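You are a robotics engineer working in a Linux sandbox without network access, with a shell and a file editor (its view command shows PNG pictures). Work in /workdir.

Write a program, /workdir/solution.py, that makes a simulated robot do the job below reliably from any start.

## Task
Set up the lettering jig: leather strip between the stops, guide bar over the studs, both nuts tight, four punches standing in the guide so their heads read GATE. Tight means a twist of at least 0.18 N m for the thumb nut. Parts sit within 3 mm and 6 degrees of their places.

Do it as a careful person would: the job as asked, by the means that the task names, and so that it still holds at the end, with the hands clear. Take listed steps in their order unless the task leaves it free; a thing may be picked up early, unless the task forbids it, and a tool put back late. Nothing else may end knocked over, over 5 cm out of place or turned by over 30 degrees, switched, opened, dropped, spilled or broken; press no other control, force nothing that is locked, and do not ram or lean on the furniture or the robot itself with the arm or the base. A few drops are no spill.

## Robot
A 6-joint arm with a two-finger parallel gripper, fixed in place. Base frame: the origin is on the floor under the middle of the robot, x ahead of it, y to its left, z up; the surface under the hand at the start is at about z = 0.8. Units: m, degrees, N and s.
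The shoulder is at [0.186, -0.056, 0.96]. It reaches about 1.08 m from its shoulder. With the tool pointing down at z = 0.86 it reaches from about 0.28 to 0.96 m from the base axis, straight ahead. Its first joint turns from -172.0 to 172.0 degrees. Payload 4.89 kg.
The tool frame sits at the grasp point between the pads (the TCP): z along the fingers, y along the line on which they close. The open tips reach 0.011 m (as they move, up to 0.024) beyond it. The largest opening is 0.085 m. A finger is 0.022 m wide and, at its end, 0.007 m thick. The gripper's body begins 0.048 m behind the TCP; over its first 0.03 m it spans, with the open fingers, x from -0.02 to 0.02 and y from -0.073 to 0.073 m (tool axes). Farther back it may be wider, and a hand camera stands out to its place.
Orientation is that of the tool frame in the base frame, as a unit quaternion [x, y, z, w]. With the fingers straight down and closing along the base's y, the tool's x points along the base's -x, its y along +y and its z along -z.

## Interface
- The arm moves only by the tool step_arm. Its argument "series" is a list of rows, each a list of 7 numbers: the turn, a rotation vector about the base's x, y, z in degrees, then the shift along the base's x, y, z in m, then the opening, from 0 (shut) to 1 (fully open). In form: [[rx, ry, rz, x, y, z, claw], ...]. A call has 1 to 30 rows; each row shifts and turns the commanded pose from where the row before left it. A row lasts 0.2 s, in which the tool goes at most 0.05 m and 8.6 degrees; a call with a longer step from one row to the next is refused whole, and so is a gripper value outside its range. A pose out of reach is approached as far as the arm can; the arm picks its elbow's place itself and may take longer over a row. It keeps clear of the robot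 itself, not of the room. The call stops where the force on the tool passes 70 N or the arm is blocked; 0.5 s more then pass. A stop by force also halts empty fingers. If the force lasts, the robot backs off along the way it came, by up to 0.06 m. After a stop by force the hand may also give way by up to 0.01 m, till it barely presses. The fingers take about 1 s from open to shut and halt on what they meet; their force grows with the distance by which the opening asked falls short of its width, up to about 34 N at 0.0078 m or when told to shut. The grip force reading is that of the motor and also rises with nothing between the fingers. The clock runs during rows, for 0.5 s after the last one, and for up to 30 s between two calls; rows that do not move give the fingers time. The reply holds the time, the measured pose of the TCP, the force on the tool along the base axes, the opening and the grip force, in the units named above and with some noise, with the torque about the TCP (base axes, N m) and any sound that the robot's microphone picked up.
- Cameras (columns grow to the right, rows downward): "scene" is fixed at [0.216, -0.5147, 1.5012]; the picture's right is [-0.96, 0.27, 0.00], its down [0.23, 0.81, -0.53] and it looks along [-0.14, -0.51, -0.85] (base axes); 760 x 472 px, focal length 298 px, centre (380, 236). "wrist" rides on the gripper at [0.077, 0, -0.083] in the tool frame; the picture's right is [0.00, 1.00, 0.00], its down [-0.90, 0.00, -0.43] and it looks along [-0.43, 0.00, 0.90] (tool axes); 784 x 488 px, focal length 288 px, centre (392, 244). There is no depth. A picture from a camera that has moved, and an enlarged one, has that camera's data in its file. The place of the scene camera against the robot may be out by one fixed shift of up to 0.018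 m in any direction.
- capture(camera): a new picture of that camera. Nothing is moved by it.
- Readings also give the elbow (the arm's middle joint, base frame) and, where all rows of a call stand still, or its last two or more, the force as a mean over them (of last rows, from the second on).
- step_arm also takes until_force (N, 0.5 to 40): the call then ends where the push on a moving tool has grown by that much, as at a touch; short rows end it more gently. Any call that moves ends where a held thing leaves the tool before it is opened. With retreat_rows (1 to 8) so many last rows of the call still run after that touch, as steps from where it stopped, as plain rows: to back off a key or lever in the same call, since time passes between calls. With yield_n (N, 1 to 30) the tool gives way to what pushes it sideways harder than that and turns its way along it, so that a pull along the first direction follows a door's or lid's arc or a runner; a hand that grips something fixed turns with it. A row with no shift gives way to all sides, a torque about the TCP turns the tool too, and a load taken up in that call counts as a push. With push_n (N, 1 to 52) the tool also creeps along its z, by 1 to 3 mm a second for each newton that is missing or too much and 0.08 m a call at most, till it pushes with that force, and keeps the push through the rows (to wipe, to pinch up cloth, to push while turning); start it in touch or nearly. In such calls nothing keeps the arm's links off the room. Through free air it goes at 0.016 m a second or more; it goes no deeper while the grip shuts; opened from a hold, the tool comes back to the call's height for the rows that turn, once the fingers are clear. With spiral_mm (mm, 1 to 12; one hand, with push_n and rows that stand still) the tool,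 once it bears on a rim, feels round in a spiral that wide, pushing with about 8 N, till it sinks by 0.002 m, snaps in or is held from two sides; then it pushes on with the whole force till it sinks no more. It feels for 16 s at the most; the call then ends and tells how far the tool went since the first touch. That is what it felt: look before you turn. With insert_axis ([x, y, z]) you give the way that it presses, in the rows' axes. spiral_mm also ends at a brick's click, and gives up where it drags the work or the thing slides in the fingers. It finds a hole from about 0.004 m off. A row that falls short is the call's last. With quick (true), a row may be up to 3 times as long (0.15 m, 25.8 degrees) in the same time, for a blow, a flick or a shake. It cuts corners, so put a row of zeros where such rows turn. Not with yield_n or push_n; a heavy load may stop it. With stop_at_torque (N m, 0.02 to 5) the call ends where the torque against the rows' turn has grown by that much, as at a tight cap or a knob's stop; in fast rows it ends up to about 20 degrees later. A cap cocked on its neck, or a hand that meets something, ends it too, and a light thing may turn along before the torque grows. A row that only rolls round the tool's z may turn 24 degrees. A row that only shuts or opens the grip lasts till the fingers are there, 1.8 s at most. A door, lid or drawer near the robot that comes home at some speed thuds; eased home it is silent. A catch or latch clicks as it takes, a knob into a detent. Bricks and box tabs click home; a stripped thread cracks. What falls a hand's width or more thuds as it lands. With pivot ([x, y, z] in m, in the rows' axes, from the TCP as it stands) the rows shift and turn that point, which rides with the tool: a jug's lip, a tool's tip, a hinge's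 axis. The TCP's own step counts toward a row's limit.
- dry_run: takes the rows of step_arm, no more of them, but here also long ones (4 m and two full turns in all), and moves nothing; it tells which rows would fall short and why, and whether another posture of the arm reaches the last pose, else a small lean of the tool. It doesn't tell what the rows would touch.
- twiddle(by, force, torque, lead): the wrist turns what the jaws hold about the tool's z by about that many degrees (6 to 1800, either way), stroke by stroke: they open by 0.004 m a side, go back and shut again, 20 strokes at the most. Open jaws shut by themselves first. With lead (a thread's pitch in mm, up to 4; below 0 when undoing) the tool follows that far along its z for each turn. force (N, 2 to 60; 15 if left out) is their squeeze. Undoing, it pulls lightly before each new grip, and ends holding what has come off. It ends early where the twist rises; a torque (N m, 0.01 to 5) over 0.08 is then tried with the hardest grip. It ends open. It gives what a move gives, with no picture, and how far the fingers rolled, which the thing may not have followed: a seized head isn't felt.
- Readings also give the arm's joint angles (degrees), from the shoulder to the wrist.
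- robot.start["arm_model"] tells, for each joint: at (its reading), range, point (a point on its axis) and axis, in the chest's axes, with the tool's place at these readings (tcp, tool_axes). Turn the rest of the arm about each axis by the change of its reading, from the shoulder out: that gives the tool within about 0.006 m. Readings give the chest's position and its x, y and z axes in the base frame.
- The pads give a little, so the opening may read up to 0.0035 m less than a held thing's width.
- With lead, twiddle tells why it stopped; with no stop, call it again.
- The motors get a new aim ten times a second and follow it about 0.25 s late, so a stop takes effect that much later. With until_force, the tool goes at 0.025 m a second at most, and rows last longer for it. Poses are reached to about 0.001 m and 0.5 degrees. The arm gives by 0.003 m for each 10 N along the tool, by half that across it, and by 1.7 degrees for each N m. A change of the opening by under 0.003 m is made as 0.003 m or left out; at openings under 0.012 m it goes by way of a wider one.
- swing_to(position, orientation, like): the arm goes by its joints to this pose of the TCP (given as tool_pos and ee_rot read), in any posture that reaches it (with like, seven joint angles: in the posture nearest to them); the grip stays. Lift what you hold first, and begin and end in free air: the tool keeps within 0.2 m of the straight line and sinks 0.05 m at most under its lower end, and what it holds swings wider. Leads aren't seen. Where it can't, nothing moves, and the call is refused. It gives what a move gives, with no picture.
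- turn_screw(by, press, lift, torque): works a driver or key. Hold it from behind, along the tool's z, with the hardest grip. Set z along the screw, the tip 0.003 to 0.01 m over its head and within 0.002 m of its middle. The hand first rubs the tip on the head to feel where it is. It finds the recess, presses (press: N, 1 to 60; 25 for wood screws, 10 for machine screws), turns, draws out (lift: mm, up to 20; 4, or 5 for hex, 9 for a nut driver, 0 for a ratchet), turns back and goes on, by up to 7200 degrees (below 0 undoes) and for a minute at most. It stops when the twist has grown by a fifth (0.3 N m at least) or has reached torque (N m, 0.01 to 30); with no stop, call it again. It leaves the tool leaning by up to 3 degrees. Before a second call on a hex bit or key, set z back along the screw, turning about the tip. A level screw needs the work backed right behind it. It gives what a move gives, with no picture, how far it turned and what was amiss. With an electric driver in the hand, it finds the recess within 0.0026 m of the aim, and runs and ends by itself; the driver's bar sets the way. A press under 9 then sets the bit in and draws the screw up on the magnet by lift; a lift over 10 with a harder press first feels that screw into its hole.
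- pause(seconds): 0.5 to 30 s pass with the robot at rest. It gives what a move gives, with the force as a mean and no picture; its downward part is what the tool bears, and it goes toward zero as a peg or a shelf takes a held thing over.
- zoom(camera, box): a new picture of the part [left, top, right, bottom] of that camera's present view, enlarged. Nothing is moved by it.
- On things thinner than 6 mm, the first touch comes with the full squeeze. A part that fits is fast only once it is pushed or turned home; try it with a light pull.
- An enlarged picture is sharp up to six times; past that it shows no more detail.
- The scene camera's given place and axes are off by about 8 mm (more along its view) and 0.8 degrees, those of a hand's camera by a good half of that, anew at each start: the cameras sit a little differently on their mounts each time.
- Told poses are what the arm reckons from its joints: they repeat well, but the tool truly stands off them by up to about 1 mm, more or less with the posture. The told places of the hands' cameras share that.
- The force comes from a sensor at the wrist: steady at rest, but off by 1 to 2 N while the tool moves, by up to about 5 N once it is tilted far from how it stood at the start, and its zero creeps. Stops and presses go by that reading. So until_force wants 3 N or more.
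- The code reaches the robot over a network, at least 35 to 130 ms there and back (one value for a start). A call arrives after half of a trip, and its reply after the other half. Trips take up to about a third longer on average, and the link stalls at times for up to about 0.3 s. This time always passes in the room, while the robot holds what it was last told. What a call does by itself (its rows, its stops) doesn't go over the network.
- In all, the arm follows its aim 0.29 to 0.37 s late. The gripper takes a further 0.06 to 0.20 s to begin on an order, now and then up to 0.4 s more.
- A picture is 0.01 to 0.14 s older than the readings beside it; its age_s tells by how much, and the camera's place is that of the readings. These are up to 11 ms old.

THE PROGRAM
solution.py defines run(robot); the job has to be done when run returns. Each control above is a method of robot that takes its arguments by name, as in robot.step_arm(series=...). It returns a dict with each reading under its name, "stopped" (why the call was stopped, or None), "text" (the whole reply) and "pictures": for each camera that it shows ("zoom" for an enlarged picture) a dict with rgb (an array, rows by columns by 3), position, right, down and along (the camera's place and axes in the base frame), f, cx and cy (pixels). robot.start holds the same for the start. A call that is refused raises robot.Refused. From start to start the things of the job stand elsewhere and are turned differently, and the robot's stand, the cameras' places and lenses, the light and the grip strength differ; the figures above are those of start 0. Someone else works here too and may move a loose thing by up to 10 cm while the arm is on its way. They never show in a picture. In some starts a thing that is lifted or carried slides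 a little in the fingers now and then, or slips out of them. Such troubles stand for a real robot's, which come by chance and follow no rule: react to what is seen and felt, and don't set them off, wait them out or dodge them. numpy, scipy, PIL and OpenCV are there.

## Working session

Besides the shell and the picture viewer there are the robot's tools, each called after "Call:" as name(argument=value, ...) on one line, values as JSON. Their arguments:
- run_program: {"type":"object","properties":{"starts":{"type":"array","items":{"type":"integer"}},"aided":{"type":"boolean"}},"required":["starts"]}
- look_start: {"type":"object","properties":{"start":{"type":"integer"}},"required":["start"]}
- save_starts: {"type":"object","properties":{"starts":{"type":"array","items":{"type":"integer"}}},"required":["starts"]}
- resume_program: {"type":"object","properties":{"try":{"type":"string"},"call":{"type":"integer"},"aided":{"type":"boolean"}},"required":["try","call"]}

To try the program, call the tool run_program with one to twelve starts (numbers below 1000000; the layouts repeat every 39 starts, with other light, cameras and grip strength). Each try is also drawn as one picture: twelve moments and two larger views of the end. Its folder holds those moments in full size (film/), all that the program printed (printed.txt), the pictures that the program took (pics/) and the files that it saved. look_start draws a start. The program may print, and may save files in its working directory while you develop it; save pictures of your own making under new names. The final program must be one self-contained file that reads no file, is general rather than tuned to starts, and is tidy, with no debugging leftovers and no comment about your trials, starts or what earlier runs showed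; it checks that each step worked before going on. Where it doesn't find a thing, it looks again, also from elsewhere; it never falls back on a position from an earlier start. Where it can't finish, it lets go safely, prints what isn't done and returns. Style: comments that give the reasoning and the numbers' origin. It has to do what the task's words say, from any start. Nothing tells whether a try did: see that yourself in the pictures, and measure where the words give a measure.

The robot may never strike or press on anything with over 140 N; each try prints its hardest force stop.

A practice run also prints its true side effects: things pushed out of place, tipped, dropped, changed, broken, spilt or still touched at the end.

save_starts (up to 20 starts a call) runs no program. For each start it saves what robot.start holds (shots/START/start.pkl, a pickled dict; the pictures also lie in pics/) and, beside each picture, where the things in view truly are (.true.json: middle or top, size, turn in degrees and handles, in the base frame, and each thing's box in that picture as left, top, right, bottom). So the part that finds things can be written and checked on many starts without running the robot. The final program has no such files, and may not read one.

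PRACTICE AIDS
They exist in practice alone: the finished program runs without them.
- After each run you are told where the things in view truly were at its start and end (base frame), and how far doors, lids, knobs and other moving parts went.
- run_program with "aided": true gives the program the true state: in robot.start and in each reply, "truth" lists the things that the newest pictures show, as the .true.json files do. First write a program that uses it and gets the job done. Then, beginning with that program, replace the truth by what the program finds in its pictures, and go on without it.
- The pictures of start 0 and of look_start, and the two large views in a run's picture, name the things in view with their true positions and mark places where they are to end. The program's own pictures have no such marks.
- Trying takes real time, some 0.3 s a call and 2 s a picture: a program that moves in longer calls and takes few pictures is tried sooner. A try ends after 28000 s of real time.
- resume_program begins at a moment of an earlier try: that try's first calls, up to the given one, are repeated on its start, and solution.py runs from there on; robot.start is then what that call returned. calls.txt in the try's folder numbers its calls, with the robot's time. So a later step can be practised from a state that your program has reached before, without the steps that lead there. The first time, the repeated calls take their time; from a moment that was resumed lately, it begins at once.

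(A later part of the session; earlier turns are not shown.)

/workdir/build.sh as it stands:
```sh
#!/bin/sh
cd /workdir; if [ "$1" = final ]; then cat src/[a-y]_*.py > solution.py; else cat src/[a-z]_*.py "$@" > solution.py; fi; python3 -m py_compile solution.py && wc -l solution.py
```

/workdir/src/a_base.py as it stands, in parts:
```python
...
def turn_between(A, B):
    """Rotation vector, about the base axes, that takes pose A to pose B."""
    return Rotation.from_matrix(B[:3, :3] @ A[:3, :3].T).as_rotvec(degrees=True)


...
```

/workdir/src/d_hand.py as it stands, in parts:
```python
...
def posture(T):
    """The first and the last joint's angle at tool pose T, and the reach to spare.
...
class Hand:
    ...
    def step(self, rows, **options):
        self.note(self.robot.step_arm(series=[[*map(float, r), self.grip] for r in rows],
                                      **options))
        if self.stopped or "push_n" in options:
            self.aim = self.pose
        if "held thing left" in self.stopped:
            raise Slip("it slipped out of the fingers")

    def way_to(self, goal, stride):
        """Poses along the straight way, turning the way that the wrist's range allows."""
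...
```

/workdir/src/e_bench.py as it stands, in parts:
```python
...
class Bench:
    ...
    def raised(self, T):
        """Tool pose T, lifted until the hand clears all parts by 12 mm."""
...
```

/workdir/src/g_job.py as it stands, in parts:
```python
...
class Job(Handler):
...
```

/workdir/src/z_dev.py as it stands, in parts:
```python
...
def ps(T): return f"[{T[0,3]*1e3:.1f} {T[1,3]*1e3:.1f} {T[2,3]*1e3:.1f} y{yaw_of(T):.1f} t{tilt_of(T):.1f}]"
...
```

```bash
cd /workdir && cat src/g_job.py src/z_dev.py; cat x_r.py; cat tr.sh; cat ed.py
```

```text
# ---------------------------------------------------------------- the job

NUT_SEAT = BAR_SEAT + BAR[2]    # mm over the desk; the thread takes some 6.5 mm above that
THREAD_START = NUT_SEAT + 6.5
PITCH = 1.1                     # mm, as the nuts sink
SNUG = 0.08                     # N m; a free nut runs at 0.03
TIGHT = 0.30                    # N m, well over the 0.18 asked, as the reading wavers by 0.05
STUDS = dict(zip(NUTS, (-STUD_X, STUD_X)))

Offset = namedtuple("Offset", "aside up turned tilted")


def offset(T, place, period):
    """How far pose T is from its place: mm sideways, mm up, degrees turned and tilted."""
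    off = inv(place) @ T
    return Offset(np.hypot(*off[:2, 3]) / MM, off[2, 3] / MM,
                  abs(wrap(yaw_of(off), period)) if period else 0.0, tilt_of(off))


class Job(Handler):

    def __init__(self, robot):
        super().__init__(robot)
        self.reading = None     # the way in which the word runs, as a yaw
        self.started = set()    # nuts that have been turned on their studs
        self.tight = False
        self.step = None        # the step in hand

    # -- what is done

    def by_the_jig(self, name):
        """Whether a part lies on or against the jig; only then is it measured anew."""
        for look in (self.where.get, self.locate):
            if clearance(filled(bulk(look(name))), bulk(self.locate("jig"))[:1]).min() > 0.03:
                return False
        return True

    def off_seat(self, name, x, z):
        """The offset of a part from the place (mm) in the jig's frame."""
        seen = self.locate(name)
        return offset(seen.pose, self.locate("jig").pose @ shift(x * MM, 0, z * MM),
                      seen.shape.period)

    def strip_is_laid(self):
        if not self.by_the_jig("strip"):
            return False
        # The pocket leaves it 1.5 mm all round; beyond that it rides on a stop.
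        outline = carry(inv(self.locate("jig").pose) @ self.locate("strip").pose,
                        STRIP_TOP[:, :3] * MM) / MM
        over = (np.abs(outline[:, :2]).max(0) - STRIP[:2]).max()
        return over < 1.8 and self.off_seat("strip", 0, PLATE[2]).up < 1.2

    def bar_is_laid(self):
        if not self.by_the_jig("bar"):
            return False
        # Over a strip that rides on a stop it lies 1.5 mm higher and tilts by 4 degrees.
        off = self.off_seat("bar", 0, BAR_SEAT)
        return off.aside < 2.5 and off.up < 1.2 and off.turned < 2 and off.tilted < 2

    def nut_height(self, name):
        """Mm between a nut and its seat on the bar; None if it is not on its stud."""
        if self.by_the_jig(name):
            off = self.off_seat(name, STUDS[name], NUT_SEAT)
            if off.aside < 3 and off.tilted < 10 and off.up < THREAD_START - NUT_SEAT + 2.5:
                return off.up
        return None

    def socket(self, letter):
        """A punch's place in the frame of the bar."""
        bar = self.where["bar"].pose
        if self.reading is None:    # the jig has no front: the word runs as the rack's letters do
            self.reading = yaw_of(aligned(bar, yaw_of(self.locate(letter).pose), 180))
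        return inv(bar) @ aligned(bar, self.reading, 180) @ shift(SOCKETS[WORD.index(letter)] * MM)

    def punch_stands(self, letter):
        if not self.by_the_jig(letter):
            return False
        off = offset(self.locate(letter).pose, self.locate("bar").pose @ self.socket(letter), 360)
        return off.aside < 2.5 and off.up < 2.5 and off.turned < 6 and off.tilted < 6

    def next_step(self):
        """The first step that the things, as they are seen now, still need."""
        for name in SHAPES:
            if name not in self.where:
                self.locate(name)
        if not self.started and not self.bar_is_laid():
            if self.by_the_jig("bar"):
                return self.set_aside, "bar"
            return (self.lay_bar, "bar") if self.strip_is_laid() else (self.lay_strip, "strip")
        if not self.tight:
            for name in NUTS:
                height = self.nut_height(name)
                if height is None:
                    return self.start_nut, name
                if height > 2.0:
                    return self.run_down, name
            return self.tighten, "nuts"
        # A punch that has strayed onto the jig goes first: it may be in another's way.
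        for letter in sorted(WORD, key=self.by_the_jig, reverse=True):
            if not self.punch_stands(letter):
                return self.stand_punch, letter
        return None, None

    # -- the steps

    def lay_strip(self, name):
        self.locate("jig")
        self.fetch(name)
        self.insert("jig", shift(z=PLATE[2] * MM), (STOP_TOP - PLATE[2]) * MM)

    def lay_bar(self, name):
        self.locate("jig")
        self.fetch(name)
        self.insert("jig", shift(z=BAR_SEAT * MM), (STUD_TOP - BAR_SEAT) * MM)

    def set_aside(self, name):
        self.take(name, self.choose_grasp(name))
        self.park()

    def start_nut(self, name):
        self.locate("jig")
        self.fetch(name)
        self.insert("jig", shift(STUDS[name] * MM, 0, THREAD_START * MM),
                    (STUD_TOP - THREAD_START) * MM)

    def turn_nut(self, name, degrees, torque):
        """Turns a nut on its stud; gives the twist that stopped it and the degrees rolled."""
        hand, grip = self.hand, GRIPS[A_NUT][0][0]
        middle = self.where[name].pose[:3, 3]
        self.started.add(name)
        self.fresh -= {name, "jig", "bar"}
        # Strokes of 150 degrees from here keep the camera on the robot's side.
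        tool = tool_on(flat(middle, yaw_for(middle, -75 * np.sign(degrees))), grip)
        if apart(hand.pose, tool) > 0.003 or hand.pose[2, 3] > tool[2, 3] + 0.005:
            self.reach_down(tool, (grip.width + 12) * MM)
        hand.move(tool)
        hand.settle(tool)
        twist, rolled = hand.twiddle(degrees, torque, PITCH * np.sign(degrees))
        if twist <= SNUG:       # on a tight nut the pads slip round
            sunk = np.sign(degrees) * rolled / 360 * PITCH * MM
            self.where[name] = Seen(A_NUT, shift(z=-sunk) @ self.where[name].pose)
        return twist, rolled

    def run_down(self, name):
        """Brings a nut to about a millimetre over the bar. The studs stand beyond the strip's
        ends, so one nut screwed home alone would rock the bar up at the other end."""
        left = (self.nut_height(name) - 1.3) / PITCH * 360
        while left > 30:
            twist, rolled = self.turn_nut(name, min(left, 900), TIGHT)
            if twist:
                raise Trouble(f"the {name} sticks on its way down")
            left -= max(rolled, 60)

    def screw_to(self, name, torque):
        for _ in range(4):
            twist, _ = self.turn_nut(name, 720, torque)
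            if twist >= min(torque, 0.23):
                return
        raise Trouble(f"the {name} does not come tight")

    def tighten(self, _):
        """The first nut to bear rocks the bar until the other stops it, and so ends too low
        by a sixth of that one's gap (their levers are 21 and 127 mm). Eased off by that
        much, it lets the other come down on a level bar; then both clamp alike."""
        first, second = NUTS
        self.screw_to(second, SNUG)
        self.turn_nut(second, -150, TIGHT)
        self.screw_to(first, SNUG)
        for name in (second, first) * 2:
            self.screw_to(name, TIGHT)
        self.tight = True

    def stand_punch(self, letter):
        bar = self.locate("bar").pose
        place = self.socket(letter)
        self.fetch(letter, bar @ place)
        self.insert("bar", place, BAR[2] * MM)
        self.fresh.discard("bar")

    # -- the whole

    def recover(self, slipped):
        """Empties the hand. Whatever went wrong may have moved anything."""
        hand = self.hand
        self.fresh.clear()
        if self.load and not slipped:
            try:
                self.park()
            except Slip:
                pass
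        if self.load:           # it fell somewhere under the hand
            self.lost[self.load] = middle_of(self.carried(hand.pose))
            del self.where[self.load]
            self.load = None
            hand.set_opening(self.width + 0.009)
        self.rise()

    def do(self):
        self.find_bar(self.hand.robot.start["pictures"])
        self.calibrate()
        self.survey()
        troubles = 0
        for _ in range(40):     # a smooth job takes 11 steps
            try:
                self.step, name = self.next_step()
                if self.step is None:
                    self.rise()
                    return
                self.step(name)
            except Trouble as trouble:
                troubles += 1
                if troubles > 9:
                    raise
                print(f"trying again: {trouble}")
                self.recover(isinstance(trouble, Slip))
        raise Trouble("the parts do not stay in their places")


def run(robot):
    job = Job(robot)
    try:
        job.do()
    except (Trouble, robot.Refused) as trouble:
        print("not done:", trouble)

# ================= DEV =================
import pickle as _pk, traceback as _tb, functools as _ft
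np.set_printoptions(suppress=True, linewidth=220, precision=2)
_LOG=[]; _F=open('dev.txt','w'); _H=[None]
def _d(*a): print(('%6.1f'%_H[0].reply['clock']) if _H[0] else '',*a,file=_F,flush=True)
def ps(T): return f"[{T[0,3]*1e3:.1f} {T[1,3]*1e3:.1f} {T[2,3]*1e3:.1f} y{yaw_of(T):.1f} t{tilt_of(T):.1f}]"
def pv(T): return str(np.r_[Rotation.from_matrix(T[:3,:3]).as_rotvec(degrees=True),T[:3,3]*1e3].round(1))
def _wrap(owner,name,after=None,before=None):
    f=owner[name] if isinstance(owner,dict) else getattr(owner,name)
    @_ft.wraps(f)
    def g(*a,**k):
        if before: before(*a,**k)
        r=f(*a,**k)
        if after: after(r,*a,**k)
        return r
    if isinstance(owner,dict): owner[name]=g
    else: setattr(owner,name,g)
def _sn(s): return [k for k,v in globals().items() if v is s][0]
def _looked(v,self,*a,**k):
    pic=dict(position=v.told[:3,3],right=v.told[:3,0],down=v.told[:3,1],along=v.told[:3,2],f=v.f,cx=v.centre[0]+.5,cy=v.centre[1]+.5,rgb=cv2.imencode('.jpg',v.rgb.astype(np.uint8),[cv2.IMWRITE_JPEG_QUALITY,97,cv2.IMWRITE_JPEG_SAMPLING_FACTOR,cv2.IMWRITE_JPEG_SAMPLING_FACTOR_444])[1])
    _LOG.append(dict(tag=_tb.extract_stack()[-4].name,pic=pic,pose=self.pose,opening=self.opening,mount=self.mount,blockers=[tuple(b) for b in v.blockers],fits=[],truth=getattr(self,'truth',None)))
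    v.idx=len(_LOG)-1
_wrap(Hand,'look',_looked)
def _noted(_,self,r):
    self.reply=r; _H[0]=self
    if 'truth' in r: self.truth=r['truth']
    if self.stopped: _d('   stop:',self.stopped.replace('stopped in row ','r').replace('the force on the tool changed by as much as was asked','touch').split('; the commanded')[0][:110],ps(self.pose),r['force'],'w%.1f'%(self.opening*1e3))
_wrap(Hand,'note',_noted)
_last=[None]
def _refined(f,views,model,guess,*a,**k):
    if _last[0] is None or f.support>_last[0].support: _last[0]=f
    for v in views:
        if hasattr(v,'idx'): _LOG[v.idx]['fits'].append((model.__name__,guess,f.pose,f.support,[tuple(b) for b in v.blockers]))
    if _tb.extract_stack()[-3].name in('insert','sight'): _d('  refit',[v.idx for v in views],model.__name__,pv(inv(guess)@f.pose),'s%.2f'%f.support,f.seen)
_wrap(globals(),'refine',_refined)
def _m0(*a,**k): _last[0]=None
def _measured(r,views,near,*a,**k):
    f=_last[0]; _d('  meas',[v.idx for v in views],_sn(near.shape),'OK' if r else 'NO',*(() if f is None else (ps(f.pose),'s%.2f'%f.support,f.seen,'d%.1f'%(apart(f.pose,near.pose)*1e3))))
_wrap(globals(),'measure',_measured,_m0)
_wrap(globals(),'fit_mount',lambda r,*a:_d('mount',pv(r[0]),'%.3f'%r[2]))
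_wrap(globals(),'read_letter',lambda r,*a:_d('   letter',r[0],'%.0f'%yaw_of(r[1])))
_wrap(globals(),'offset',lambda r,*a:_d('  offset',np.array(r)))
_wrap(Handler,'check_load',lambda v,s:_d('  held',v.idx,pv(turn(rx=180)@s.held),[round(f[3],2) for f in _LOG[v.idx]['fits']][:1],max([round(f[3],2) for f in _LOG[v.idx]['fits']],default=0)))
_wrap(Handler,'take',lambda r,s,n,g:_d('  took',n,pv(turn(rx=180)@s.held),'w%.1f'%(s.hand.opening*1e3),np.array(posture(g.tool))*[1,1,1e3],'o%.0f'%(g.opening*1e3),'' if g.working else 'AUX'))
_wrap(globals(),'measure_fallen',lambda r,v,s,T:(r or _tb.extract_stack()[-3].name=='inspect') and _d('  fallen',[x.idx for x in v],_sn(s),'OK' if r else 'NO',ps(_last[0].pose),'s%.2f'%_last[0].support,_last[0].seen),_m0)
for _n in ('park','tumble','set_down','let_go'): _wrap(Handler,_n,None,lambda s,*a,_n=_n:_d(' >',_n,*[ps(x) if isinstance(x,np.ndarray) else x for x in a],ps(s.carried(s.hand.pose).pose) if s.load else ''))
_wrap(Handler,'lower',lambda r,s,g,seat,e:_d('  lowered',r,'gap %.1f'%(s.gap(seat)*1e3),pv(inv(g)@s.hand.pose)),lambda s,g,seat,e:_d('  hover',pv(inv(g)@s.hand.pose)))
_wrap(Hand,'twiddle',lambda r,s,*a:_d('  twiddle',np.array(a),r,s.reply['strokes'],ps(s.pose),s.reply['joint angles'][-1]))
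def _stepped(r,s,rows,**o):
    if 'push_n' in o: _d('   push:',s.reply['text'].replace('\n',' ')[-260:])
_wrap(Hand,'step',_stepped)
_wrap(Job,'next_step',lambda r,s:_d('==',*((r[0].__name__,r[1]) if r[0] else ('DONE',))))
_wrap(Job,'recover',None,lambda s,*a:_d('!! recover',_tb.format_exc(0).strip()[-100:]))
_wrap(Bench,'sightings',None,lambda s,n:_d(' search',n))
_wrap(Bench,'rummage',None,lambda s,n,p:_d(' rummage',n,p))
def _loosetest(_,self,*a):
    h=self.hand
    for name in NUTS:
        mid=self.locate(name).pose[:3,3]; tool=tool_on(flat(mid,yaw_for(mid)),GRIPS[A_NUT][0][0])
        self.travel(tool); h.set_opening(.04); h.feel(tool); h.settle(tool); h.set_opening(0); out=[]
        for k in range(12):
            h.step([[0,0,4,0,0,0],[0]*6]); out.append('%.2f/%.0f'%(-h.reply['moment'][2],h.opening*1e4-260))
            if h.reply['moment'][2]<-0.25: break
        _d('  LOOSEN',name,'%.2f'%((mid[2]-0.837)*1e3),' '.join(out)); h.aim=h.pose; h.set_opening(.04)
        self.screw_to(name,TIGHT)
LOOSETEST=1
if LOOSETEST: _wrap(Job,'tighten',_loosetest)
_run=run
def run(robot):
    try: _run(robot)
    except Exception: _d(_tb.format_exc()); print(_tb.format_exc()[-700:])
    finally: _pk.dump((_LOG,robot.start.get('truth')),open('log.pkl','wb'))

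def _run(robot):
    job=Job(robot); h=job.hand
    tool=np.array([[0.7735, -0.32918, -0.54161, 0.04477], [-0.26964, -0.94427, 0.18881, -0.48407], [-0.57358, 0.0, -0.81915, 0.82725], [0.0, 0.0, 0.0, 1.0]])
    way=h.way_to(job.raised(tool),0.035); rows=[[*map(float,[*turn_between(a, b), *(b - a)[:3, 3]]),1.0] for a, b in zip([h.aim] + way, way)]
    print(len(rows)); r=robot.dry_run(series=rows[:30]); print({k:v for k,v in r.items() if k!='pictures'})
    h.step([r[:6] for r in rows[:30]]); print(h.reply['text'],h.reply.keys(),h.reply['stopped'],ps(h.pose))
#!/bin/sh
# tr.sh RUN FROM TO : trace between two clock times
d=$(ls -d /workdir/runs/$1* | head -1)
awk -v a=${2:-0} -v b=${3:-99999} '($1+0>=a && $1+0<=b) || $1+0==0' $d/dev.txt | sed 's/; the commanded pose now lies on the row.s line, as far along as the tool got//; s/  */ /g' | grep -v "${X:-zzzz}" | cut -c1-170
def sub(p,pairs):
    p='/workdir/src/'+p; s=open(p).read()
    for a,b in pairs:
        assert s.count(a)==1,(p,a,s.count(a))
        s=s.replace(a,b)
    open(p,'w').write(s)
```

```bash
cd /workdir && cat src/c_find.py
```

```text
# ---------------------------------------------------------------- recognising parts

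def is_grey(colours):
    rgb = np.median(colours, 0)
    return np.ptp(rgb) < 0.25 * rgb.max() + 5


def is_blue(colours):
    return blueness(np.median(colours, 0)) > 0.1


def is_leather(colours):
    """Plain tan: unlike the red fob's, its green stands well over its blue."""
    red, green, blue = np.median(colours, 0)
    plain = np.median(np.abs(np.diff(np.log(colours[:, 1] + 5)))) < 0.06
    return plain and blue < 0.75 * red and 0 <= red - green < 3.2 * (green - blue)


def is_metal(colours):
    """Brass and steel mirror the room, so they may be anything but blue."""
    return blueness(np.median(colours, 0)) < 0.08


def is_white(colours):
    rgb = np.median(colours, 0)
    return np.ptp(rgb) < 0.35 * rgb.max() and rgb.max() > 60


class Shape:
    """A kind of part.

    outline: its top edges as it stands upright; edges: those that an eye sees then, and
    body: those it sees in any pose; boxes: its bulk; face, hue: where to read its colour,
    and the test for that; period: the turn after which it looks the same (0: round);
    levels: likely heights of its underside over the desk (mm); sway: how far it may be
    expected to tilt about its x and y (degrees); toppled: its other ways of resting on
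    the desk, each a quarter turn further from upright.
    """

    def __init__(self, outline, edges, boxes, face, hue, period, levels, sway,
                 body=None, toppled=()):
        self.outline, self.edges, self.body, self.boxes = outline, edges, body or edges, boxes
        self.face, self.hue = face[:, :3] * MM, hue
        self.period, self.levels = period, DESK + np.array(levels) * MM
        self.freedom = (*sway, 5, 10, 10, 8)
        self.rests = [np.eye(4), *toppled]
        self.top = np.array([0, 0, outline[:, 2].mean() * MM])
        self.middle = corners(boxes[:1]).mean(0)
        self.flip = about(self.middle, turn(rx=180))
        self.radius = np.linalg.norm(outline[:, :2], axis=1).max() * MM

    def coloured(self, view, T):
        colours = view.colours(carry(T, self.face))
        return len(colours) > 0.2 * len(self.face) and self.hue(colours)

    def yaws(self, cell, around=None):
        """Turns to try, so close that no edge moves by more than about a cell."""
        if not self.period:
            return [0.0 if around is None else around]
        step = min(np.degrees(1.3 * cell / self.radius), 6.0)
        if around is None:
            return np.arange(0, self.period, step)
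        return around + step * np.arange(-int(9 / step), int(9 / step) + 1)


def block(half_x, half_y, top, foot=0):
    return box((-half_x, -half_y, foot), (half_x, half_y, top))


A_JIG = Shape(np.vstack([rectangle(-PLATE[0], PLATE[0], -PLATE[1], PLATE[1], PLATE[2]), STOPS]),
              jig_edges,
              [block(*PLATE)] + [box((x - 3, -3, 0), (x + 3, 3, STUD_TOP)) for x in (-STUD_X, STUD_X)],
              rectangle(-85, 85, -27, 27, PLATE[2]), is_grey, 180, [0], (0, 0))
A_STRIP = Shape(STRIP_TOP, strip_edges, [block(*STRIP)],
                rectangle(-42, 42, -8, 8, STRIP[2]), is_leather, 180, [10, 0, 18], (1, 5))
A_BAR = Shape(np.vstack([rectangle(-BAR[0], BAR[0], -BAR[1], BAR[1], BAR[2]), BAR_HOLES]),
              bar_edges, [block(*BAR)],
              rectangle(-85, 85, -11, 11, BAR[2]), is_blue, 180, [0, 10, 19, 35], (5, 5))
A_NUT = Shape(np.vstack([NUT_BORE, NUT_RIM]), nut_edges,
              [block(NUT_R, NUT_R * 0.42, NUT_TOP)._replace(pose=turn(rz=a))
               for a in (0, 45, 90, 135)],
              arc((0, 0, NUT_TOP), 9, 12), is_metal, 0, [0], (2, 2),
              toppled=[shift(-(NUT_HUB + NUT_TOP) / 2 * MM, 0, (NUT_R - 1) * MM) @ turn(ry=90),
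                       shift(z=NUT_TOP * MM) @ turn(ry=180)])
# Steel mirrors the desk, so a standing punch is known by its label alone.
A_PUNCH = Shape(LABEL, label_edges, [block(*PUNCH, foot=DIE), block(6, 6, DIE)],
                rectangle(-5.7, 5.7, -5.7, 5.7, PUNCH[2], 2), is_white, 90, [RACK_FLOOR], (0, 0),
                body=punch_edges,
                toppled=[shift(-PUNCH[2] / 2 * MM, 0, PUNCH[0] * MM) @ turn(ry=90)])

WORD = "GATE"
NUTS = ("first nut", "second nut")
SHAPES = {"jig": A_JIG, "strip": A_STRIP, "bar": A_BAR,
          **dict.fromkeys(NUTS, A_NUT), **dict.fromkeys(WORD, A_PUNCH)}

Seen = namedtuple("Seen", "shape pose")


def bulk(seen):
    return placed(seen.pose, seen.shape.boxes)


def top_of(seen):
    return carry(seen.pose, seen.shape.top)


def middle_of(seen):
    return carry(seen.pose, seen.shape.middle)


def upright(seen):
    """A punch may lean by some 15 degrees in the rack's wide holes."""
    return tilt_of(seen.pose) < 20


def guesses(view, shape, point, radius, cell, levels, yaw=None, count=1):
    """Places near the line of sight to `point` where outline and colour suit the shape."""
    found = []
    for level in levels:
        centre = view.onto(view.project(point), level + shape.top[2])
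        found += candidates(view, shape.outline, level, centre, radius,
                            shape.yaws(cell, yaw), cell, count)
    kept = []
    for score, T in sorted(found, key=lambda guess: -guess[0]):
        # Of the same thing, guessed at several levels, the best guess is enough.
        pixel = view.project(carry(T, shape.top))
        again = any(np.linalg.norm(view.project(carry(K, shape.top)) - pixel)
                    * view.pixel_size(T[:3, 3]) < 0.5 * shape.radius for _, K in kept)
        if not again and shape.coloured(view, T):
            kept.append((score, T))
    return kept


def crossing(eyes, points):
    """The point nearest to the lines from the eyes through the points."""
    across = [np.eye(3) - np.outer(d, d) for d in unit(np.array(points) - eyes)]
    return np.linalg.solve(sum(across), sum(a @ eye for a, eye in zip(across, eyes)))


def right_way_up(views, shape, T):
    """The part at pose T; a nut's outline is much the same upside down, but its hub shows."""
    if shape is A_NUT and T[2, 2] > 0.5 and support(views, lambda _: HUB_RIM, T @ shape.flip)[0] > 0.4:
        T = refine(views, nut_edges, T @ shape.flip, shape.freedom).pose
    return Seen(shape, T)


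def measure(views, near, radius=0.02):
    """An upright part's pose from one or two views, given roughly where it is; None if it
    is not there."""
    shape, yaw = near.shape, yaw_of(near.pose)
    found = [guesses(view, shape, top_of(near), radius, min(shape.radius / 16, 0.001),
                     [near.pose[2, 3]], yaw) for view in views]
    starts = [near.pose]
    if all(found):
        tops = [carry(f[0][1], shape.top) for f in found]
        top = crossing([v.eye for v in views], tops) if len(views) > 1 else tops[0]
        starts.append(flat(top - shape.top,
                           np.mean([wrap(yaw_of(f[0][1]) - yaw) for f in found]) + yaw))
    freedom = shape.freedom
    if len(views) == 1:         # only a long part's size tells its distance
        freedom = ON_DESK if shape.radius < 0.04 else (*freedom[:5], 5)
    fit = max((refine(views, shape.edges, start, freedom) for start in starts),
              key=lambda fit: fit.support)
    # Parts that are there reach 0.85 to 1; wood grain and print stay under 0.7.
    there = (fit.support > 0.72 and fit.pose[2, 3] > DESK - 0.012
             and any(shape.coloured(view, fit.pose) for view in views))
    return right_way_up(views, shape, fit.pose) if there else None


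def bare_desk(view, centre):
    """Map of where the view shows no edge and the desk's hue: the commonest round `centre`."""
    pixels = view.project(PLAN)
    light = np.log(view.sample(pixels) + 15)
    hue = cv2.blur(light - light.mean(2, keepdims=True), (3, 3))
    near = view.inside(pixels) & (np.linalg.norm(PLAN - centre, axis=2) < 0.2)
    steps = cv2.morphologyEx(light.mean(2), cv2.MORPH_GRADIENT, np.ones((3, 3)))
    # Grain and soft shadows change hue and brightness by less than these shares.
    return (view.inside(pixels) & (steps < 0.22)
            & (np.linalg.norm(hue - np.median(hue[near], 0), axis=2) < 0.16))


def blue_spots(view):
    """Middles of the blue patches that have about the guide bar's size, the bluest first."""
    blue = blueness(view.smooth)
    mask = cv2.morphologyEx((blue > 0.2).astype(np.uint8), cv2.MORPH_CLOSE, np.ones((3, 3)))
    count, labels = cv2.connectedComponents(mask)
    spots = []
    for k in range(1, count):
        points = view.onto(np.argwhere(labels == k)[:, ::-1], DESK + 0.012)
        centre, sides, _ = cv2.minAreaRect(points[:, :2].astype(np.float32))
        # Seen at a slant, its 18 mm of height add to its width.
        if 0.12 < max(sides) < 0.23 and 0.02 < min(sides) < 0.08 and 0.3 < np.hypot(*centre) < 1.1:
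            spots.append((-np.median(blue[labels == k]), *centre))
    return [np.array([x, y, DESK]) for _, x, y in sorted(spots)]


# ---------------------------------------------------------------- reading letters

# Middle lines of the letters' strokes, mm from the label's middle.
STROKES = {
    "G": [[(3.5, 2.9), (1.8, 4.1), (-0.5, 4.2), (-2.7, 3.1), (-3.9, 1), (-3.9, -1), (-2.7, -3.1),
           (-0.5, -4.2), (1.8, -4.1), (3.7, -3.2), (3.7, -0.7), (0.9, -0.7)]],
    "A": [[(-3.9, -4.4), (0, 4.4), (3.9, -4.4)], [(-2.6, -2), (2.6, -2)]],
    "T": [[(-3.6, 4.2), (3.6, 4.2)], [(0, 4.2), (0, -4.4)]],
    "E": [[(3.3, 4.2), (-2.7, 4.2), (-2.7, -4.2), (3.3, -4.2)], [(-2.7, 0.2), (3.0, 0.2)]],
}


def glyph(letter):
    """The letter at four pixels to the millimetre, 11.5 mm square."""
    image = np.full((47, 47), 255, np.uint8)
    for stroke in STROKES[letter]:
        cv2.polylines(image, [np.rint(np.array(stroke) * 4 + 23).astype(np.int32)], False, 0, 6)
    return cv2.GaussianBlur(image.astype(np.float32), (0, 0), 1.5)


def read_letter(view, T):
    """The letter on the head of a punch at pose T (None if there is none), and that pose
    turned so that its x runs along the letter's line."""
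    x, y = np.meshgrid(*[np.linspace(-7.25, 7.25, 59)] * 2)     # T may be 1.5 mm off
    label = np.dstack([x, y, np.full_like(x, PUNCH[2])]) * MM
    scores = []
    for spin in (0, 90, 180, 270):
        image = view.sample(view.project(carry(T @ turn(rz=spin), label))).mean(2)
        image = cv2.GaussianBlur(image, (0, 0), 1.5)
        scores += [(cv2.matchTemplate(image, glyph(letter), cv2.TM_CCOEFF_NORMED).max(),
                    letter, spin) for letter in WORD]
    score, letter, spin = max(scores)
    # The right letter correlates by 0.8 and more, a wrong one by under 0.65.
    return (letter if score > 0.72 else None), T @ turn(rz=spin)


# ---------------------------------------------------------------- parts that have fallen

DIRECTIONS = 12                 # edges are sorted into so many


def edge_maps(view, pixel_size, reaches, masked):
    """For each direction, how well an edge that runs so is borne out at each pixel: by
    edges within `reaches` mm, beyond what grain and clutter give anywhere around."""
    free = np.pad(np.ones(view.size[::-1] - 2, np.float32), 1)
    for b in masked:
        outline = view.project(corners([b], MM)).clip(-5000, 5000).astype(np.int32)
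        cv2.fillConvexPoly(free, cv2.convexHull(outline), 0)
    field, maps = edge_directions(view.smooth, 4.0), []
    for doubled in np.arange(DIRECTIONS) * 360 / DIRECTIONS:
        sharp = (np.maximum(field @ -heading(doubled)[:2], 0) ** 2 * free).astype(np.float32)
        near = np.mean([widened(sharp, int(reach * MM / pixel_size)) for reach in reaches], 0)
        maps.append((near - 0.7 * cv2.blur(near, (int(0.03 / pixel_size),) * 2)) * free)
    return np.array(maps)


class Scatter:
    """Finds a part that may lie in any way: poses are strewn over the desk and the things
    on it, and those whose edges show best in all views climb to where they show better."""

    def __init__(self, views, shape):
        self.views, self.shape = views, shape
        self.random = np.random.default_rng(0)
        # Forty of the part's edge points, from its middle, for each of 400 lines of sight.
        self.sights = unit(self.random.normal(size=(400, 3)))
        models = [shape.body(shape.middle / MM + 300 * sight) for sight in self.sights]
        edges = np.array([m[np.linspace(0, len(m) - 1, 40).astype(int)] for m in models])
        self.points, self.ways = edges[..., :3] * MM - shape.middle, edges[..., 3:]

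    def merit(self, turns, places, maps):
        total = 0
        for view, edge_map in zip(self.views, maps):
            axes = view.camera[:3, :3]
            rows, middles = turns.transpose(0, 2, 1) @ axes, (places - view.eye) @ axes
            sight = (self.sights @ (rows @ -middles[..., None])[..., 0].T).argmax(0)
            points, ways = self.points[sight] @ rows + middles[:, None], self.ways[sight] @ rows
            rays = points[..., :2] / points[..., 2:]
            ways = ways[..., :2] - rays * ways[..., 2:]
            way = np.rint(np.arctan2(ways[..., 1], ways[..., 0]) * DIRECTIONS / np.pi).astype(int)
            pixels = np.rint(rays * view.f + view.centre).astype(int).clip(0, view.size - 1)
            total = total + edge_map[way % DIRECTIONS, pixels[..., 1], pixels[..., 0]].mean(1)
        return total

    def strewn(self, centre, radius, heights, count):
        """Poses at rest or leaning, let down until they touch what is under them."""
        random, shape = self.random, self.shape
        rests = np.array(shape.rests)[random.integers(len(shape.rests), size=count), :3, :3]
        leans = random.normal(size=(count, 3)) * random.choice([0, 0.2, 0.45], (count, 1))
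        spins = np.outer(random.uniform(0, 2 * np.pi, count), [0, 0, 1])
        turns = (Rotation.from_rotvec(spins) * Rotation.from_rotvec(leans)).as_matrix() @ rests
        places = centre + random.uniform(-radius, radius, (count, 3)) * [1, 1, 0]
        body = filled(shape.boxes[:1], max(0.012, shape.radius / 5)) - shape.middle
        points = body @ turns.transpose(0, 2, 1) + places[:, None]
        # It may also lie on something unknown, or be sunk in a hole.
        places[:, 2] += ((heights[cells_of(points)] - points[..., 2]).max(1)
                         + random.choice([0, 0, 0.006, -0.006], count))
        return turns, places

    def find(self, centre, radius, obstacles, twins):
        """The likeliest poses near `centre`, clear of the known `twins` of the part."""
        turns, places = self.strewn(centre, radius, relief(obstacles), 80000)
        size = np.mean([view.pixel_size(centre) for view in self.views])
        extent = np.linalg.norm(self.points, axis=2).max()
        for reaches, rounds in (((1.5, 3, 5), ((2000, 3), (1000, 2), (500, 1.5))),
                                ((0.5, 1, 2), ((300, 1), (200, 0.7), (100, 0.5)))):
            maps = [edge_maps(view, size, reaches, twins) for view in self.views]
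            merits = np.hstack([self.merit(turns[k:k + 4000], places[k:k + 4000], maps)
                                for k in range(0, len(places), 4000)])
            for count, stride in rounds:        # so many of the best take steps of so many mm
                best = np.argsort(-merits)[:count]
                turns, places, merits = turns[best], places[best], merits[best]
                for _ in range(12):
                    swing, slide = self.random.normal(size=(2, count, 3)) * stride * MM
                    tried = (Rotation.from_rotvec(swing / extent).as_matrix() @ turns,
                             places + 0.7 * slide)
                    merit = self.merit(*tried, maps)
                    up = merit > merits
                    turns[up], places[up], merits[up] = tried[0][up], tried[1][up], merit[up]
        kept = []
        for k in np.argsort(-merits):
            if all(np.linalg.norm(places[k] - places[j]) > 0.004
                   or turns[k, :, 2] @ turns[j, :, 2] < 0.97 for j in kept):
                kept.append(k)
        return [pose(places[k], turns[k]) @ pose(-self.shape.middle) for k in kept[:10]]


def measure_fallen(views, shape, T):
    """The support for a part that lies about in pose T, and its pose; None if it is not there."""
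    if T[2, 2] < 0 and shape is not A_NUT:      # the others' edges are alike either way up
        T = T @ shape.flip
    fit = refine(views, shape.body, T, ANYHOW, (2, 1.2, 0.7, 0.5))
    seen = right_way_up(views, shape, fit.pose)
    whole = sum(len(shape.body(carry(inv(fit.pose), view.eye) / MM)) for view in views)
    # The edges of steel are faint; but from above, a punch that lies mirrors nothing coloured.
    if shape is A_PUNCH:
        axis = carry(fit.pose, line((0, 0, 5), (0, 0, PUNCH[2] - 5))[:, :3] * MM)
        coloured = upright(seen) or any(len(c) and is_grey(c)
                                        for c in (view.colours(axis) for view in views))
    else:
        coloured = any(shape.coloured(view, fit.pose) for view in views)
    there = (fit.support > (0.68 if shape is A_PUNCH else 0.72) and fit.seen > 0.45 * whole
             and coloured and middle_of(seen)[2] > DESK - 0.002)
    return (fit.support, seen) if there else None
```

```bash
cd /workdir && cat src/b_parts.py
```

```text
# ---------------------------------------------------------------- the parts
# Sizes in mm, measured in enlarged pictures from several sides. A part's frame sits
# in the middle of its underside, x along its length (a punch: along the letter's line).

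PLATE = (95, 32, 15)            # half length, half width, top; it stands on 3 mm feet
STOP_TOP = 18.2                 # the brass stops leave a pocket of 108 x 34
STUD_X, STUD_TOP = 74, 53
STRIP = (52.5, 15.5, 4)
BAR = (90, 15, 18)
SOCKETS, SOCKET = (-39, -13, 13, 39), 7.5   # middles and half width of the square holes
NUT_R, NUT_TOP = 14, 16                     # a knurled wheel ...
HUB_R, NUT_HUB = 7.5, 5.5                   # ... on a narrower hub
PUNCH, DIE = (7, 7, 60), 2.2    # it ends in a narrower die
RACK_FLOOR = 5                  # the punches stand this high in their rack
BAR_SEAT = PLATE[2] + STRIP[2]  # the bar clamps the strip


def line(a, b, step=3.0):
    """Points and directions (rows of six) along an edge, short of its corners."""
    a, b = np.array(a, float), np.array(b, float)
    n = max(int(np.linalg.norm(b - a) / step), 1)
    along = 0.04 + 0.92 * (np.arange(n)[:, None] + 0.5) / n
    return np.hstack([a + (b - a) * along, np.tile(unit(b - a), (n, 1))])


def arc(centre, radius, n, first=0.0, span=360.0):
    a = np.radians(first + span * (np.arange(n) + 0.5) / n)
    out = np.column_stack([np.cos(a), np.sin(a), 0 * a])
    return np.hstack([np.array(centre) + radius * out, np.cross([0, 0, 1], out)])


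def rectangle(x0, x1, y0, y1, z, step=3.0):
    corners = [(x0, y0, z), (x1, y0, z), (x1, y1, z), (x0, y1, z)]
    return np.vstack([line(corners[k], corners[(k + 1) % 4], step) for k in range(4)])


def facing(outline, eye):
    """Where the wall under a counter-clockwise outline is turned to the eye."""
    return (np.cross(outline[:, 3:], [0, 0, 1]) * (eye - outline[:, :3])).sum(1) > 0


def lowered(outline, z):
    outline = outline.copy()
    outline[:, 2] = z
    return outline


def block_edges(half_x, half_y, top, eye, step, inner=True, foot=0.0, rounding=0.0):
    """A block's outline as the eye sees it and, with `inner`, the edges within that."""
    lo, hi = np.array([-half_x, -half_y, foot], float), np.array([half_x, half_y, top], float)
    found = []
    for axis in range(3):
        across = [k for k in range(3) if k != axis]
        for signs in itertools.product((-1, 1), repeat=2):
            out = np.zeros(3)
            out[across] = signs
            a = np.where(out > 0, hi, lo)
            faces = sum((eye[k] - a[k]) * out[k] > 0 for k in across)
            if faces == 1 or (faces == 2 and inner):
                edge = line(a, np.where(np.arange(3) == axis, hi, a), step)
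                if faces == 1:      # a rounded edge shows a little inside the sharp one
                    side = unit(np.cross(edge[:, :3] - eye, edge[:, 3:]))
                    edge[:, :3] += rounding * (side * np.sign(side @ out)[:, None] - out)
                found.append(edge)
    return np.vstack(found)


def flanks(x, radius, z0, z1, eye, step=2.0):
    """The two sides of an upright cylinder at (x, 0), as the eye sees them."""
    centre = np.array([x, 0.0, 0.0])
    out = unit((eye - centre) * [1, 1, 0])
    back = min(radius / np.linalg.norm((eye - centre)[:2]), 1.0)
    side = np.cross([0, 0, 1], out) * np.sqrt(1 - back ** 2)
    feet = [centre + radius * (back * out + s * side) for s in (1, -1)]
    return np.vstack([line(p + [0, 0, z0], p + [0, 0, z1], step) for p in feet])


def stop_outlines():
    """Top edges of the two U-shaped stops: an end bar and two short side bars each."""
    parts = []
    for s in (1, -1):
        parts.append(rectangle(*sorted((54 * s, 59 * s)), -20.5, 20.5, STOP_TOP, 2.0))
        for t in (1, -1):
            side = rectangle(*sorted((38 * s, 54 * s)), *sorted((17 * t, 20.5 * t)), STOP_TOP, 2.0)
            parts.append(side[np.abs(side[:, 0]) < 53.9])
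    edges = np.vstack(parts)
    joint = (np.abs(np.abs(edges[:, 0]) - 54) < 0.1) & (np.abs(edges[:, 1]) > 16.5)
    return edges[~joint]


def strip_outline(corner=6.0):
    x, y, z = STRIP[0] - corner, STRIP[1] - corner, STRIP[2]
    parts = [line((-x, -STRIP[1], z), (x, -STRIP[1], z), 2.0),
             line((STRIP[0], -y, z), (STRIP[0], y, z), 1.0),
             line((x, STRIP[1], z), (-x, STRIP[1], z), 2.0),
             line((-STRIP[0], y, z), (-STRIP[0], -y, z), 1.0)]
    for k, (sx, sy) in enumerate(((1, 1), (-1, 1), (-1, -1), (1, -1))):
        parts.append(arc((sx * x, sy * y, z), corner, 5, 90 * k, 90))
    return np.vstack(parts)


STOPS = stop_outlines()
STRIP_TOP = strip_outline()
BAR_HOLES = np.vstack(
    [rectangle(x - SOCKET, x + SOCKET, -SOCKET, SOCKET, BAR[2], 2.0) for x in SOCKETS]
    + [arc((x, 0, BAR[2]), 3.8, 20) for x in (-STUD_X, STUD_X)])
NUT_BORE = arc((0, 0, NUT_TOP), 3.3, 32)
NUT_RIM = arc((0, 0, NUT_TOP - 0.4), NUT_R - 0.2, 64)
HUB_RIM = arc((0, 0, 0.2), HUB_R - 0.2, 32)
LABEL = rectangle(-6.4, 6.4, -6.4, 6.4, PUNCH[2], 1.0)     # white, on the punch's head


def jig_edges(eye):
    # Brass mirrors the dark plate, so only the stops' far edges are sure to show.
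    return np.vstack(
        [block_edges(*PLATE, eye, 3.0, inner=False, foot=3, rounding=1.0),
         STOPS[~facing(STOPS, eye)]]
        + [flanks(x, 3.0, PLATE[2] + 3, STUD_TOP - 2, eye) for x in (-STUD_X, STUD_X)])


def strip_edges(eye):
    near = facing(STRIP_TOP, eye)
    return np.vstack([STRIP_TOP[~near], lowered(STRIP_TOP[near], 0)])


def bar_edges(eye):
    return np.vstack([block_edges(*BAR, eye, 3.0), BAR_HOLES])


def nut_edges(eye):
    near = facing(NUT_RIM, eye)
    sides = flanks(0, NUT_R, NUT_HUB, NUT_TOP, eye)
    if eye[2] > NUT_TOP / 2:
        return np.vstack([sides, NUT_BORE, NUT_RIM[~near], lowered(NUT_RIM[near], NUT_HUB)])
    return np.vstack([sides, lowered(NUT_BORE, 0), HUB_RIM, NUT_RIM[near],
                      lowered(NUT_RIM[~near], NUT_HUB)])


def label_edges(eye):
    return LABEL


def punch_edges(eye):
    return block_edges(*PUNCH, eye, 1.2, foot=DIE, rounding=0.3)


# ---------------------------------------------------------------- fitting edges

Fit = namedtuple("Fit", "pose support seen")
ON_DESK = (0, 0, 5, 10, 10, 0)      # freedom of a pose: degrees about, mm along x, y, z
ANYHOW = (8, 8, 8, 4, 4, 4)


def contrast(step):
    """A change of hue counts more than one of brightness: shadows and grain have little."""
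    return np.linalg.norm(step + 1.5 * (step - step.mean(-1, keepdims=True)), axis=-1)


def in_picture(view, T, edges):
    """Pixel, direction and normal of a model's edge points at pose T."""
    pixel = view.project(carry(T, edges[:, :3] * MM))
    along = unit(view.project(carry(T, (edges[:, :3] + 0.1 * edges[:, 3:]) * MM)) - pixel + 1e-12)
    return pixel, along, along[:, ::-1] * [-1, 1]


def trace(view, T, model, reach):
    """Looks for the model's edges within `reach` mm of where pose T puts them.

    Gives the model's points that are in sight, the edge found for each (a pixel and a
    normal) and whether there was one.
    """
    edges = model(carry(inv(T), view.eye) / MM)
    edges = edges[view.sees(carry(T, edges[:, :3] * MM))]
    local = edges[:, :3] * MM
    if not len(local):
        return local, np.zeros((0, 2)), np.zeros((0, 2)), np.zeros(0, bool)
    pixel, along, normal = in_picture(view, T, edges)
    span = max(reach * MM / view.pixel_size(carry(T, local.mean(0))), 1.5)
    offsets = np.arange(-np.ceil(span) - 1, np.ceil(span) + 1.1, 0.5)
    across = pixel[:, None] + normal[:, None] * offsets[None, :, None]
    profile = np.mean([view.sample(across + k * along[:, None]) for k in (-2, 0, 2)], 0)
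    slope = contrast(profile[:, 2:] - profile[:, :-2])
    before, here, after = slope[:, :-2], slope[:, 1:-1], slope[:, 2:]
    offsets = offsets[2:-2]
    merit = np.sqrt(here) * np.exp(-0.5 * (offsets / span) ** 2)
    merit *= (here >= before) & (here > after) & (here > 4.0)
    best = np.arange(len(local)), merit.argmax(1)
    bend = np.minimum(before[best] - 2 * here[best] + after[best], -1e-6)
    offset = offsets[best[1]] + np.clip(0.25 * (before[best] - after[best]) / bend, -0.3, 0.3)
    return local, pixel + normal * offset[:, None], normal, merit[best] > 0


def solve(residuals, start, freedom, scale):
    """Robust least squares; `freedom` is how far each value may stray from zero."""
    x, freedom = np.array(start, float), np.array(freedom, float)
    free = np.flatnonzero(freedom)
    for _ in range(4):
        r = residuals(x) / scale
        slopes = np.column_stack(
            [(residuals(x + 0.01 * (np.arange(len(x)) == k)) / scale - r) / 0.01 for k in free])
        # Neighbouring points of an edge err alike: ten count as one against `freedom`.
        weighted = slopes.T * (0.1 / (1 + r ** 2))
        prior = 1 / freedom[free] ** 2
        x[free] -= np.linalg.solve(weighted @ slopes + np.diag(prior),
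                                   weighted @ r + prior * x[free])
    return x


def misfit(view, T, traced):
    """Distances (mm) between the model's points at pose T and the edges found for them."""
    local, pixel, normal, found = traced
    if not found.any():
        return np.zeros(0)
    world = carry(T, local[found])
    depth = np.linalg.norm(world - view.eye, axis=1)
    return ((view.project(world) - pixel[found]) * normal[found]).sum(1) * depth / view.f / MM


def support(views, model, T):
    """How clearly (0 to 1) the model's edges show at pose T, and how many points are in sight.

    Edges along the part and across it count half each: wood grain runs only one way.
    """
    marks, ways = [], []
    for view in views:
        edges = model(carry(inv(T), view.eye) / MM)
        edges = edges[view.sees(carry(T, edges[:, :3] * MM))]
        if not len(edges):
            continue
        pixel, along, normal = in_picture(view, T, edges)
        near = max(0.5 * MM / view.pixel_size(T[:3, 3]), 1.0)
        spots = pixel[:, None] + normal[:, None] * np.linspace(-near, near, 5)[None, :, None]
        over, on = (contrast(view.sample(spots + d[:, None]) - view.sample(spots - d[:, None])) ** 2
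                    for d in (1.5 * normal, 1.5 * along))
        # A step of 12 grey levels counts half.
        marks += list(((over - on) / (over + on + 12.0 ** 2)).max(1))
        ways += list(np.abs(edges[:, 3:]) > 0.7)
    if not marks:
        return 0.0, 0
    marks, lengthwise = np.array(marks), max(np.transpose(ways), key=sum)
    halves = [marks[half].mean() for half in (lengthwise, ~lengthwise) if half.any()]
    return float(np.mean(halves)), len(marks)


def refine(views, model, guess, freedom=ON_DESK, reaches=(3, 2, 1.2, 0.7, 0.5)):
    """Moves the guessed pose until the model's edges lie on those in the views.

    Gives that pose with its support.
    """
    x = np.zeros(6)
    for reach in reaches:
        traces = [trace(v, guess @ nudge(x), model, reach) for v in views]
        if sum(t[3].sum() for t in traces) < 8:
            return Fit(guess, 0.0, 0)
        x = solve(lambda x: np.hstack([misfit(v, guess @ nudge(x), t)
                                       for v, t in zip(views, traces)]),
                  x, freedom, reach / 3)
    T = guess @ nudge(x)
    return Fit(T, *support(views, model, T))


def edge_directions(rgb, half):
    """Edge strength (0 to 1) times doubled direction; `half` grey levels a pixel count half."""
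    rgb = rgb + 1.5 * (rgb - rgb.mean(2, keepdims=True))
    gx, gy = (cv2.Sobel(rgb, cv2.CV_32F, *d, scale=1 / 8) for d in ((1, 0), (0, 1)))
    xx, yy, xy = (gx * gx).sum(2), (gy * gy).sum(2), (gx * gy).sum(2)
    return np.dstack([xx - yy, 2 * xy]) / (xx + yy + half ** 2)[..., None]


def edge_field(view, centre, z, half, cell):
    """The edge directions in the picture laid flat on the level z."""
    steps = np.arange(-int(half / cell), int(half / cell) + 1) * cell
    x, y = np.meshgrid(centre[0] + steps, centre[1] + steps)
    pixels = view.project(np.dstack([x, y, np.full_like(x, z)]))
    shrink = cell / view.pixel_size(np.array([centre[0], centre[1], z]))
    source = cv2.GaussianBlur(view.rgb, (0, 0), max(0.5 * shrink, 0.5))
    plan = cv2.remap(source, np.clip(pixels, -9, 9999).astype(np.float32), None,
                     cv2.INTER_LINEAR, borderMode=cv2.BORDER_REPLICATE)
    return (edge_directions(plan, 8.0) * view.inside(pixels)[..., None]).astype(np.float32), steps


def candidates(view, outline, base, centre, radius, yaws, cell, count=1):
    """The best places within `radius` of `centre` for a level outline, as (score, pose).

    `base` is the height of the part's underside. Turns are tried one by one, shifts all
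    at once by correlation with the picture's edge directions.
    """
    extent = np.linalg.norm(outline[:, :2], axis=1).max() * MM
    rim = int(extent / cell) + 2
    field, steps = edge_field(view, centre, base + outline[:, 2].mean() * MM,
                              radius + (rim + 1) * cell, cell)
    steps = steps[rim:-rim]
    best = np.full((len(steps), len(steps)), -1.0, np.float32)
    best_yaw = np.zeros_like(best)
    for yaw in yaws:
        cells = np.rint(carry(turn(rz=yaw), outline[:, :3]) * MM / cell).astype(int) + rim
        doubled = 2 * (np.arctan2(outline[:, 4], outline[:, 3]) + np.radians(yaw + 90))
        pattern = np.zeros((2 * rim + 1, 2 * rim + 1, 2), np.float32)
        np.add.at(pattern, (cells[:, 1], cells[:, 0]),
                  np.column_stack([np.cos(doubled), np.sin(doubled)]) / len(outline))
        score = cv2.matchTemplate(field, pattern, cv2.TM_CCORR)
        best_yaw[score > best] = yaw
        best = np.maximum(best, score)
    found = []
    for _ in range(count):
        row, column = np.unravel_index(best.argmax(), best.shape)
        at = (centre[0] + steps[column], centre[1] + steps[row], base)
        found.append((float(best[row, column]), flat(at, best_yaw[row, column])))
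        cv2.circle(best, (int(column), int(row)), int(min(extent, 0.02) / cell), -1.0, -1)
    return found


def fit_mount(views, model, singles):
    """The camera's error on its mount, from views of one standing part from all sides.

    `singles` holds the part's pose as each view alone has it. Gives the error, the part's
    pose and the median misfit (mm).
    """
    x, guess = np.zeros(12), flat((*singles[0][:2, 3], DESK), yaw_of(singles[0]))

    def apply(x):
        for view in views:
            view.camera = view.told @ nudge(x[:6])
        return guess @ nudge(x[6:])

    def residuals(x):
        T = apply(x)
        return np.hstack([misfit(v, T, t) for v, t in zip(views, traces)])

    traces = [trace(view, single, model, 0.7) for view, single in zip(views, singles)]
    freedom = (1.5, 1.5, 1.5, 8, 8, 8) + ON_DESK
    for scale in (5, 1, 0.3):
        x = solve(residuals, x, freedom, scale)
    for reach in (1.0, 0.7):
        T = apply(x)
        traces = [trace(v, T, model, reach) for v in views]
        x = solve(residuals, x, freedom, reach / 3)
    return nudge(x[:6]), apply(x), float(np.median(np.abs(residuals(x))))
```

```bash
cd /workdir && sed -i 's/^LOOSETEST=1/LOOSETEST=0/' src/z_dev.py && cat > x_r.py <<'EOF'

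def _run(robot):
    robot.start=robot.capture(camera='wrist')
    print(robot.start['text'][:700])
    job=Job(robot); h=job.hand
    tool=np.array([[0.7735, -0.32918, -0.54161, 0.04477], [-0.26964, -0.94427, 0.18881, -0.48407], [-0.57358, 0.0, -0.81915, 0.82725], [0.0, 0.0, 0.0, 1.0]])
    way=h.way_to(job.raised(tool),0.035); rows=[[*map(float,[*turn_between(a, b), *(b - a)[:3, 3]]),1.0] for a, b in zip([h.aim] + way, way)]
    print(len(rows)); r=robot.dry_run(series=rows[:30]); print({k:v for k,v in r.items() if k!='pictures'})
    print([np.array(posture(T)).round(2).tolist() for T in way])
    h.step([r[:6] for r in rows[:30]]); print(h.reply['text'],h.reply.keys(),h.reply['stopped'],ps(h.pose))
EOF
./build.sh x_r.py; sed -n 222,232p runs/019_start43/calls.txt | cut -c1-300
```

```text
1977 solution.py
222 472.7 s zoom
223 476.1 s step_arm
224 476.2 s zoom
225 479.6 s step_arm
226 479.8 s zoom
227 482.4 s step_arm
228 484.0 s step_arm
229 487.4 s step_arm
230 488.6 s step_arm
231 489.6 s step_arm
232 490.5 s step_arm
```

Call:
resume_program(try="019_start43", call=226)

```text
start 43: the program ran to its end; ended at 480 s after 1 calls; force stops 0; side effects: none; picture: runs/021_start43/film.png
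truly, at the start (base frame, m): lettering jig middle [0.369, -0.552, 0.826], turned -8.0 degrees; leather strip middle [0.185, -0.463, 0.802], turned 106.0 degrees; guide bar middle [0.395, -0.46, 0.809], turned 160.0 degrees; letter punch middle [0.546, -0.48, 0.835], turned 156.0 degrees; letter punch middle [0.565, -0.436, 0.835], turned 156.0 degrees; letter punch middle [0.59, -0.5, 0.835], turned 156.0 degrees; letter punch middle [0.609, -0.456, 0.835], turned 156.0 degrees; thumb nut middle [0.227, -0.597, 0.808], turned 23.0 degrees; thumb nut middle [0.147, -0.543, 0.808], turned 69.0 degrees; badge blank middle [-0.015, -0.628, 0.803], turned 170.0 degrees; badge blank middle [0.054, -0.639, 0.803], turned 170.0 degrees; booklet middle [-0.137, -0.628, 0.802], turned 170.0 degrees; badge blank middle [0.123, -0.651, 0.803], turned 170.0 degrees; booklet middle [-0.26, -0.607, 0.802], turned 170.0 degrees; leather key fob middle [0.185, -0.763, 0.802], turned 170.0 degrees; wooden rest middle [0.237, -0.427, 0.805], turned -100.0 degrees
truly, at the end (base frame, m): lettering jig middle [0.369, -0.552, 0.826], turned -8.0 degrees; leather strip middle [0.369, -0.552, 0.817], turned 173.0 degrees; guide bar middle [0.369, -0.552, 0.828], turned 172.0 degrees; letter punch middle [0.546, -0.48, 0.835], turned 156.0 degrees; letter punch middle [0.565, -0.436, 0.835], turned 156.0 degrees; letter punch middle [0.59, -0.5, 0.835], turned 156.0 degrees; letter punch middle [0.609, -0.456, 0.835], turned 156.0 degrees; thumb nut middle [0.03, -0.479, 0.813], turned 71.0 degrees; thumb nut middle [0.295, -0.542, 0.846], turned -178.0 degrees; badge blank middle [-0.015, -0.628, 0.803], turned 170.0 degrees; badge blank middle [0.054, -0.639, 0.803], turned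 170.0 degrees; badge blank middle [0.123, -0.651, 0.803], turned 170.0 degrees; booklet middle [-0.137, -0.628, 0.802], turned 170.0 degrees; wooden rest middle [0.237, -0.427, 0.805], turned -100.0 degrees; booklet middle [-0.26, -0.607, 0.802], turned 170.0 degrees; leather key fob middle [0.185, -0.763, 0.802], turned 170.0 degrees
taken
y", line 1972, in _run
    job=Job(robot); h=job.hand
  File "solution.py", line 1693, in __init__
    super().__init__(robot)
    ~~~~~~~~~~~~~~~~^^^^^^^
  File "solution.py", line 1451, in __init__
    super().__init__(robot)
    ~~~~~~~~~~~~~~~~^^^^^^^
  File "solution.py", line 1131, in __init__
    self.hand = Hand(robot)
                ~~~~^^^^^^^
  File "solution.py", line 1008, in __init__
    self.note(robot.start)
    ~~~~~~~~~^^^^^^^^^^^^^
  File "solution.py", line 1908, in g
    r=f(*a,**k)
  File "solution.py", line 1016, in note
    self.pose = pose(reply["tool_pos"], Rotation.from_quat(reply["ee_rot"]).as_matrix())
                     ~~~~~^^^^^^^^^^^^
KeyError: 'tool_pos'
```

```bash
cd /workdir && sed -i "s/    robot.start=robot.capture(camera='wrist')/    s=robot.pause(seconds=0.5); s['pictures']=robot.capture(camera='wrist')['pictures']; robot.start=s/" x_r.py && ./build.sh x_r.py
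```

```text
1977 solution.py
```

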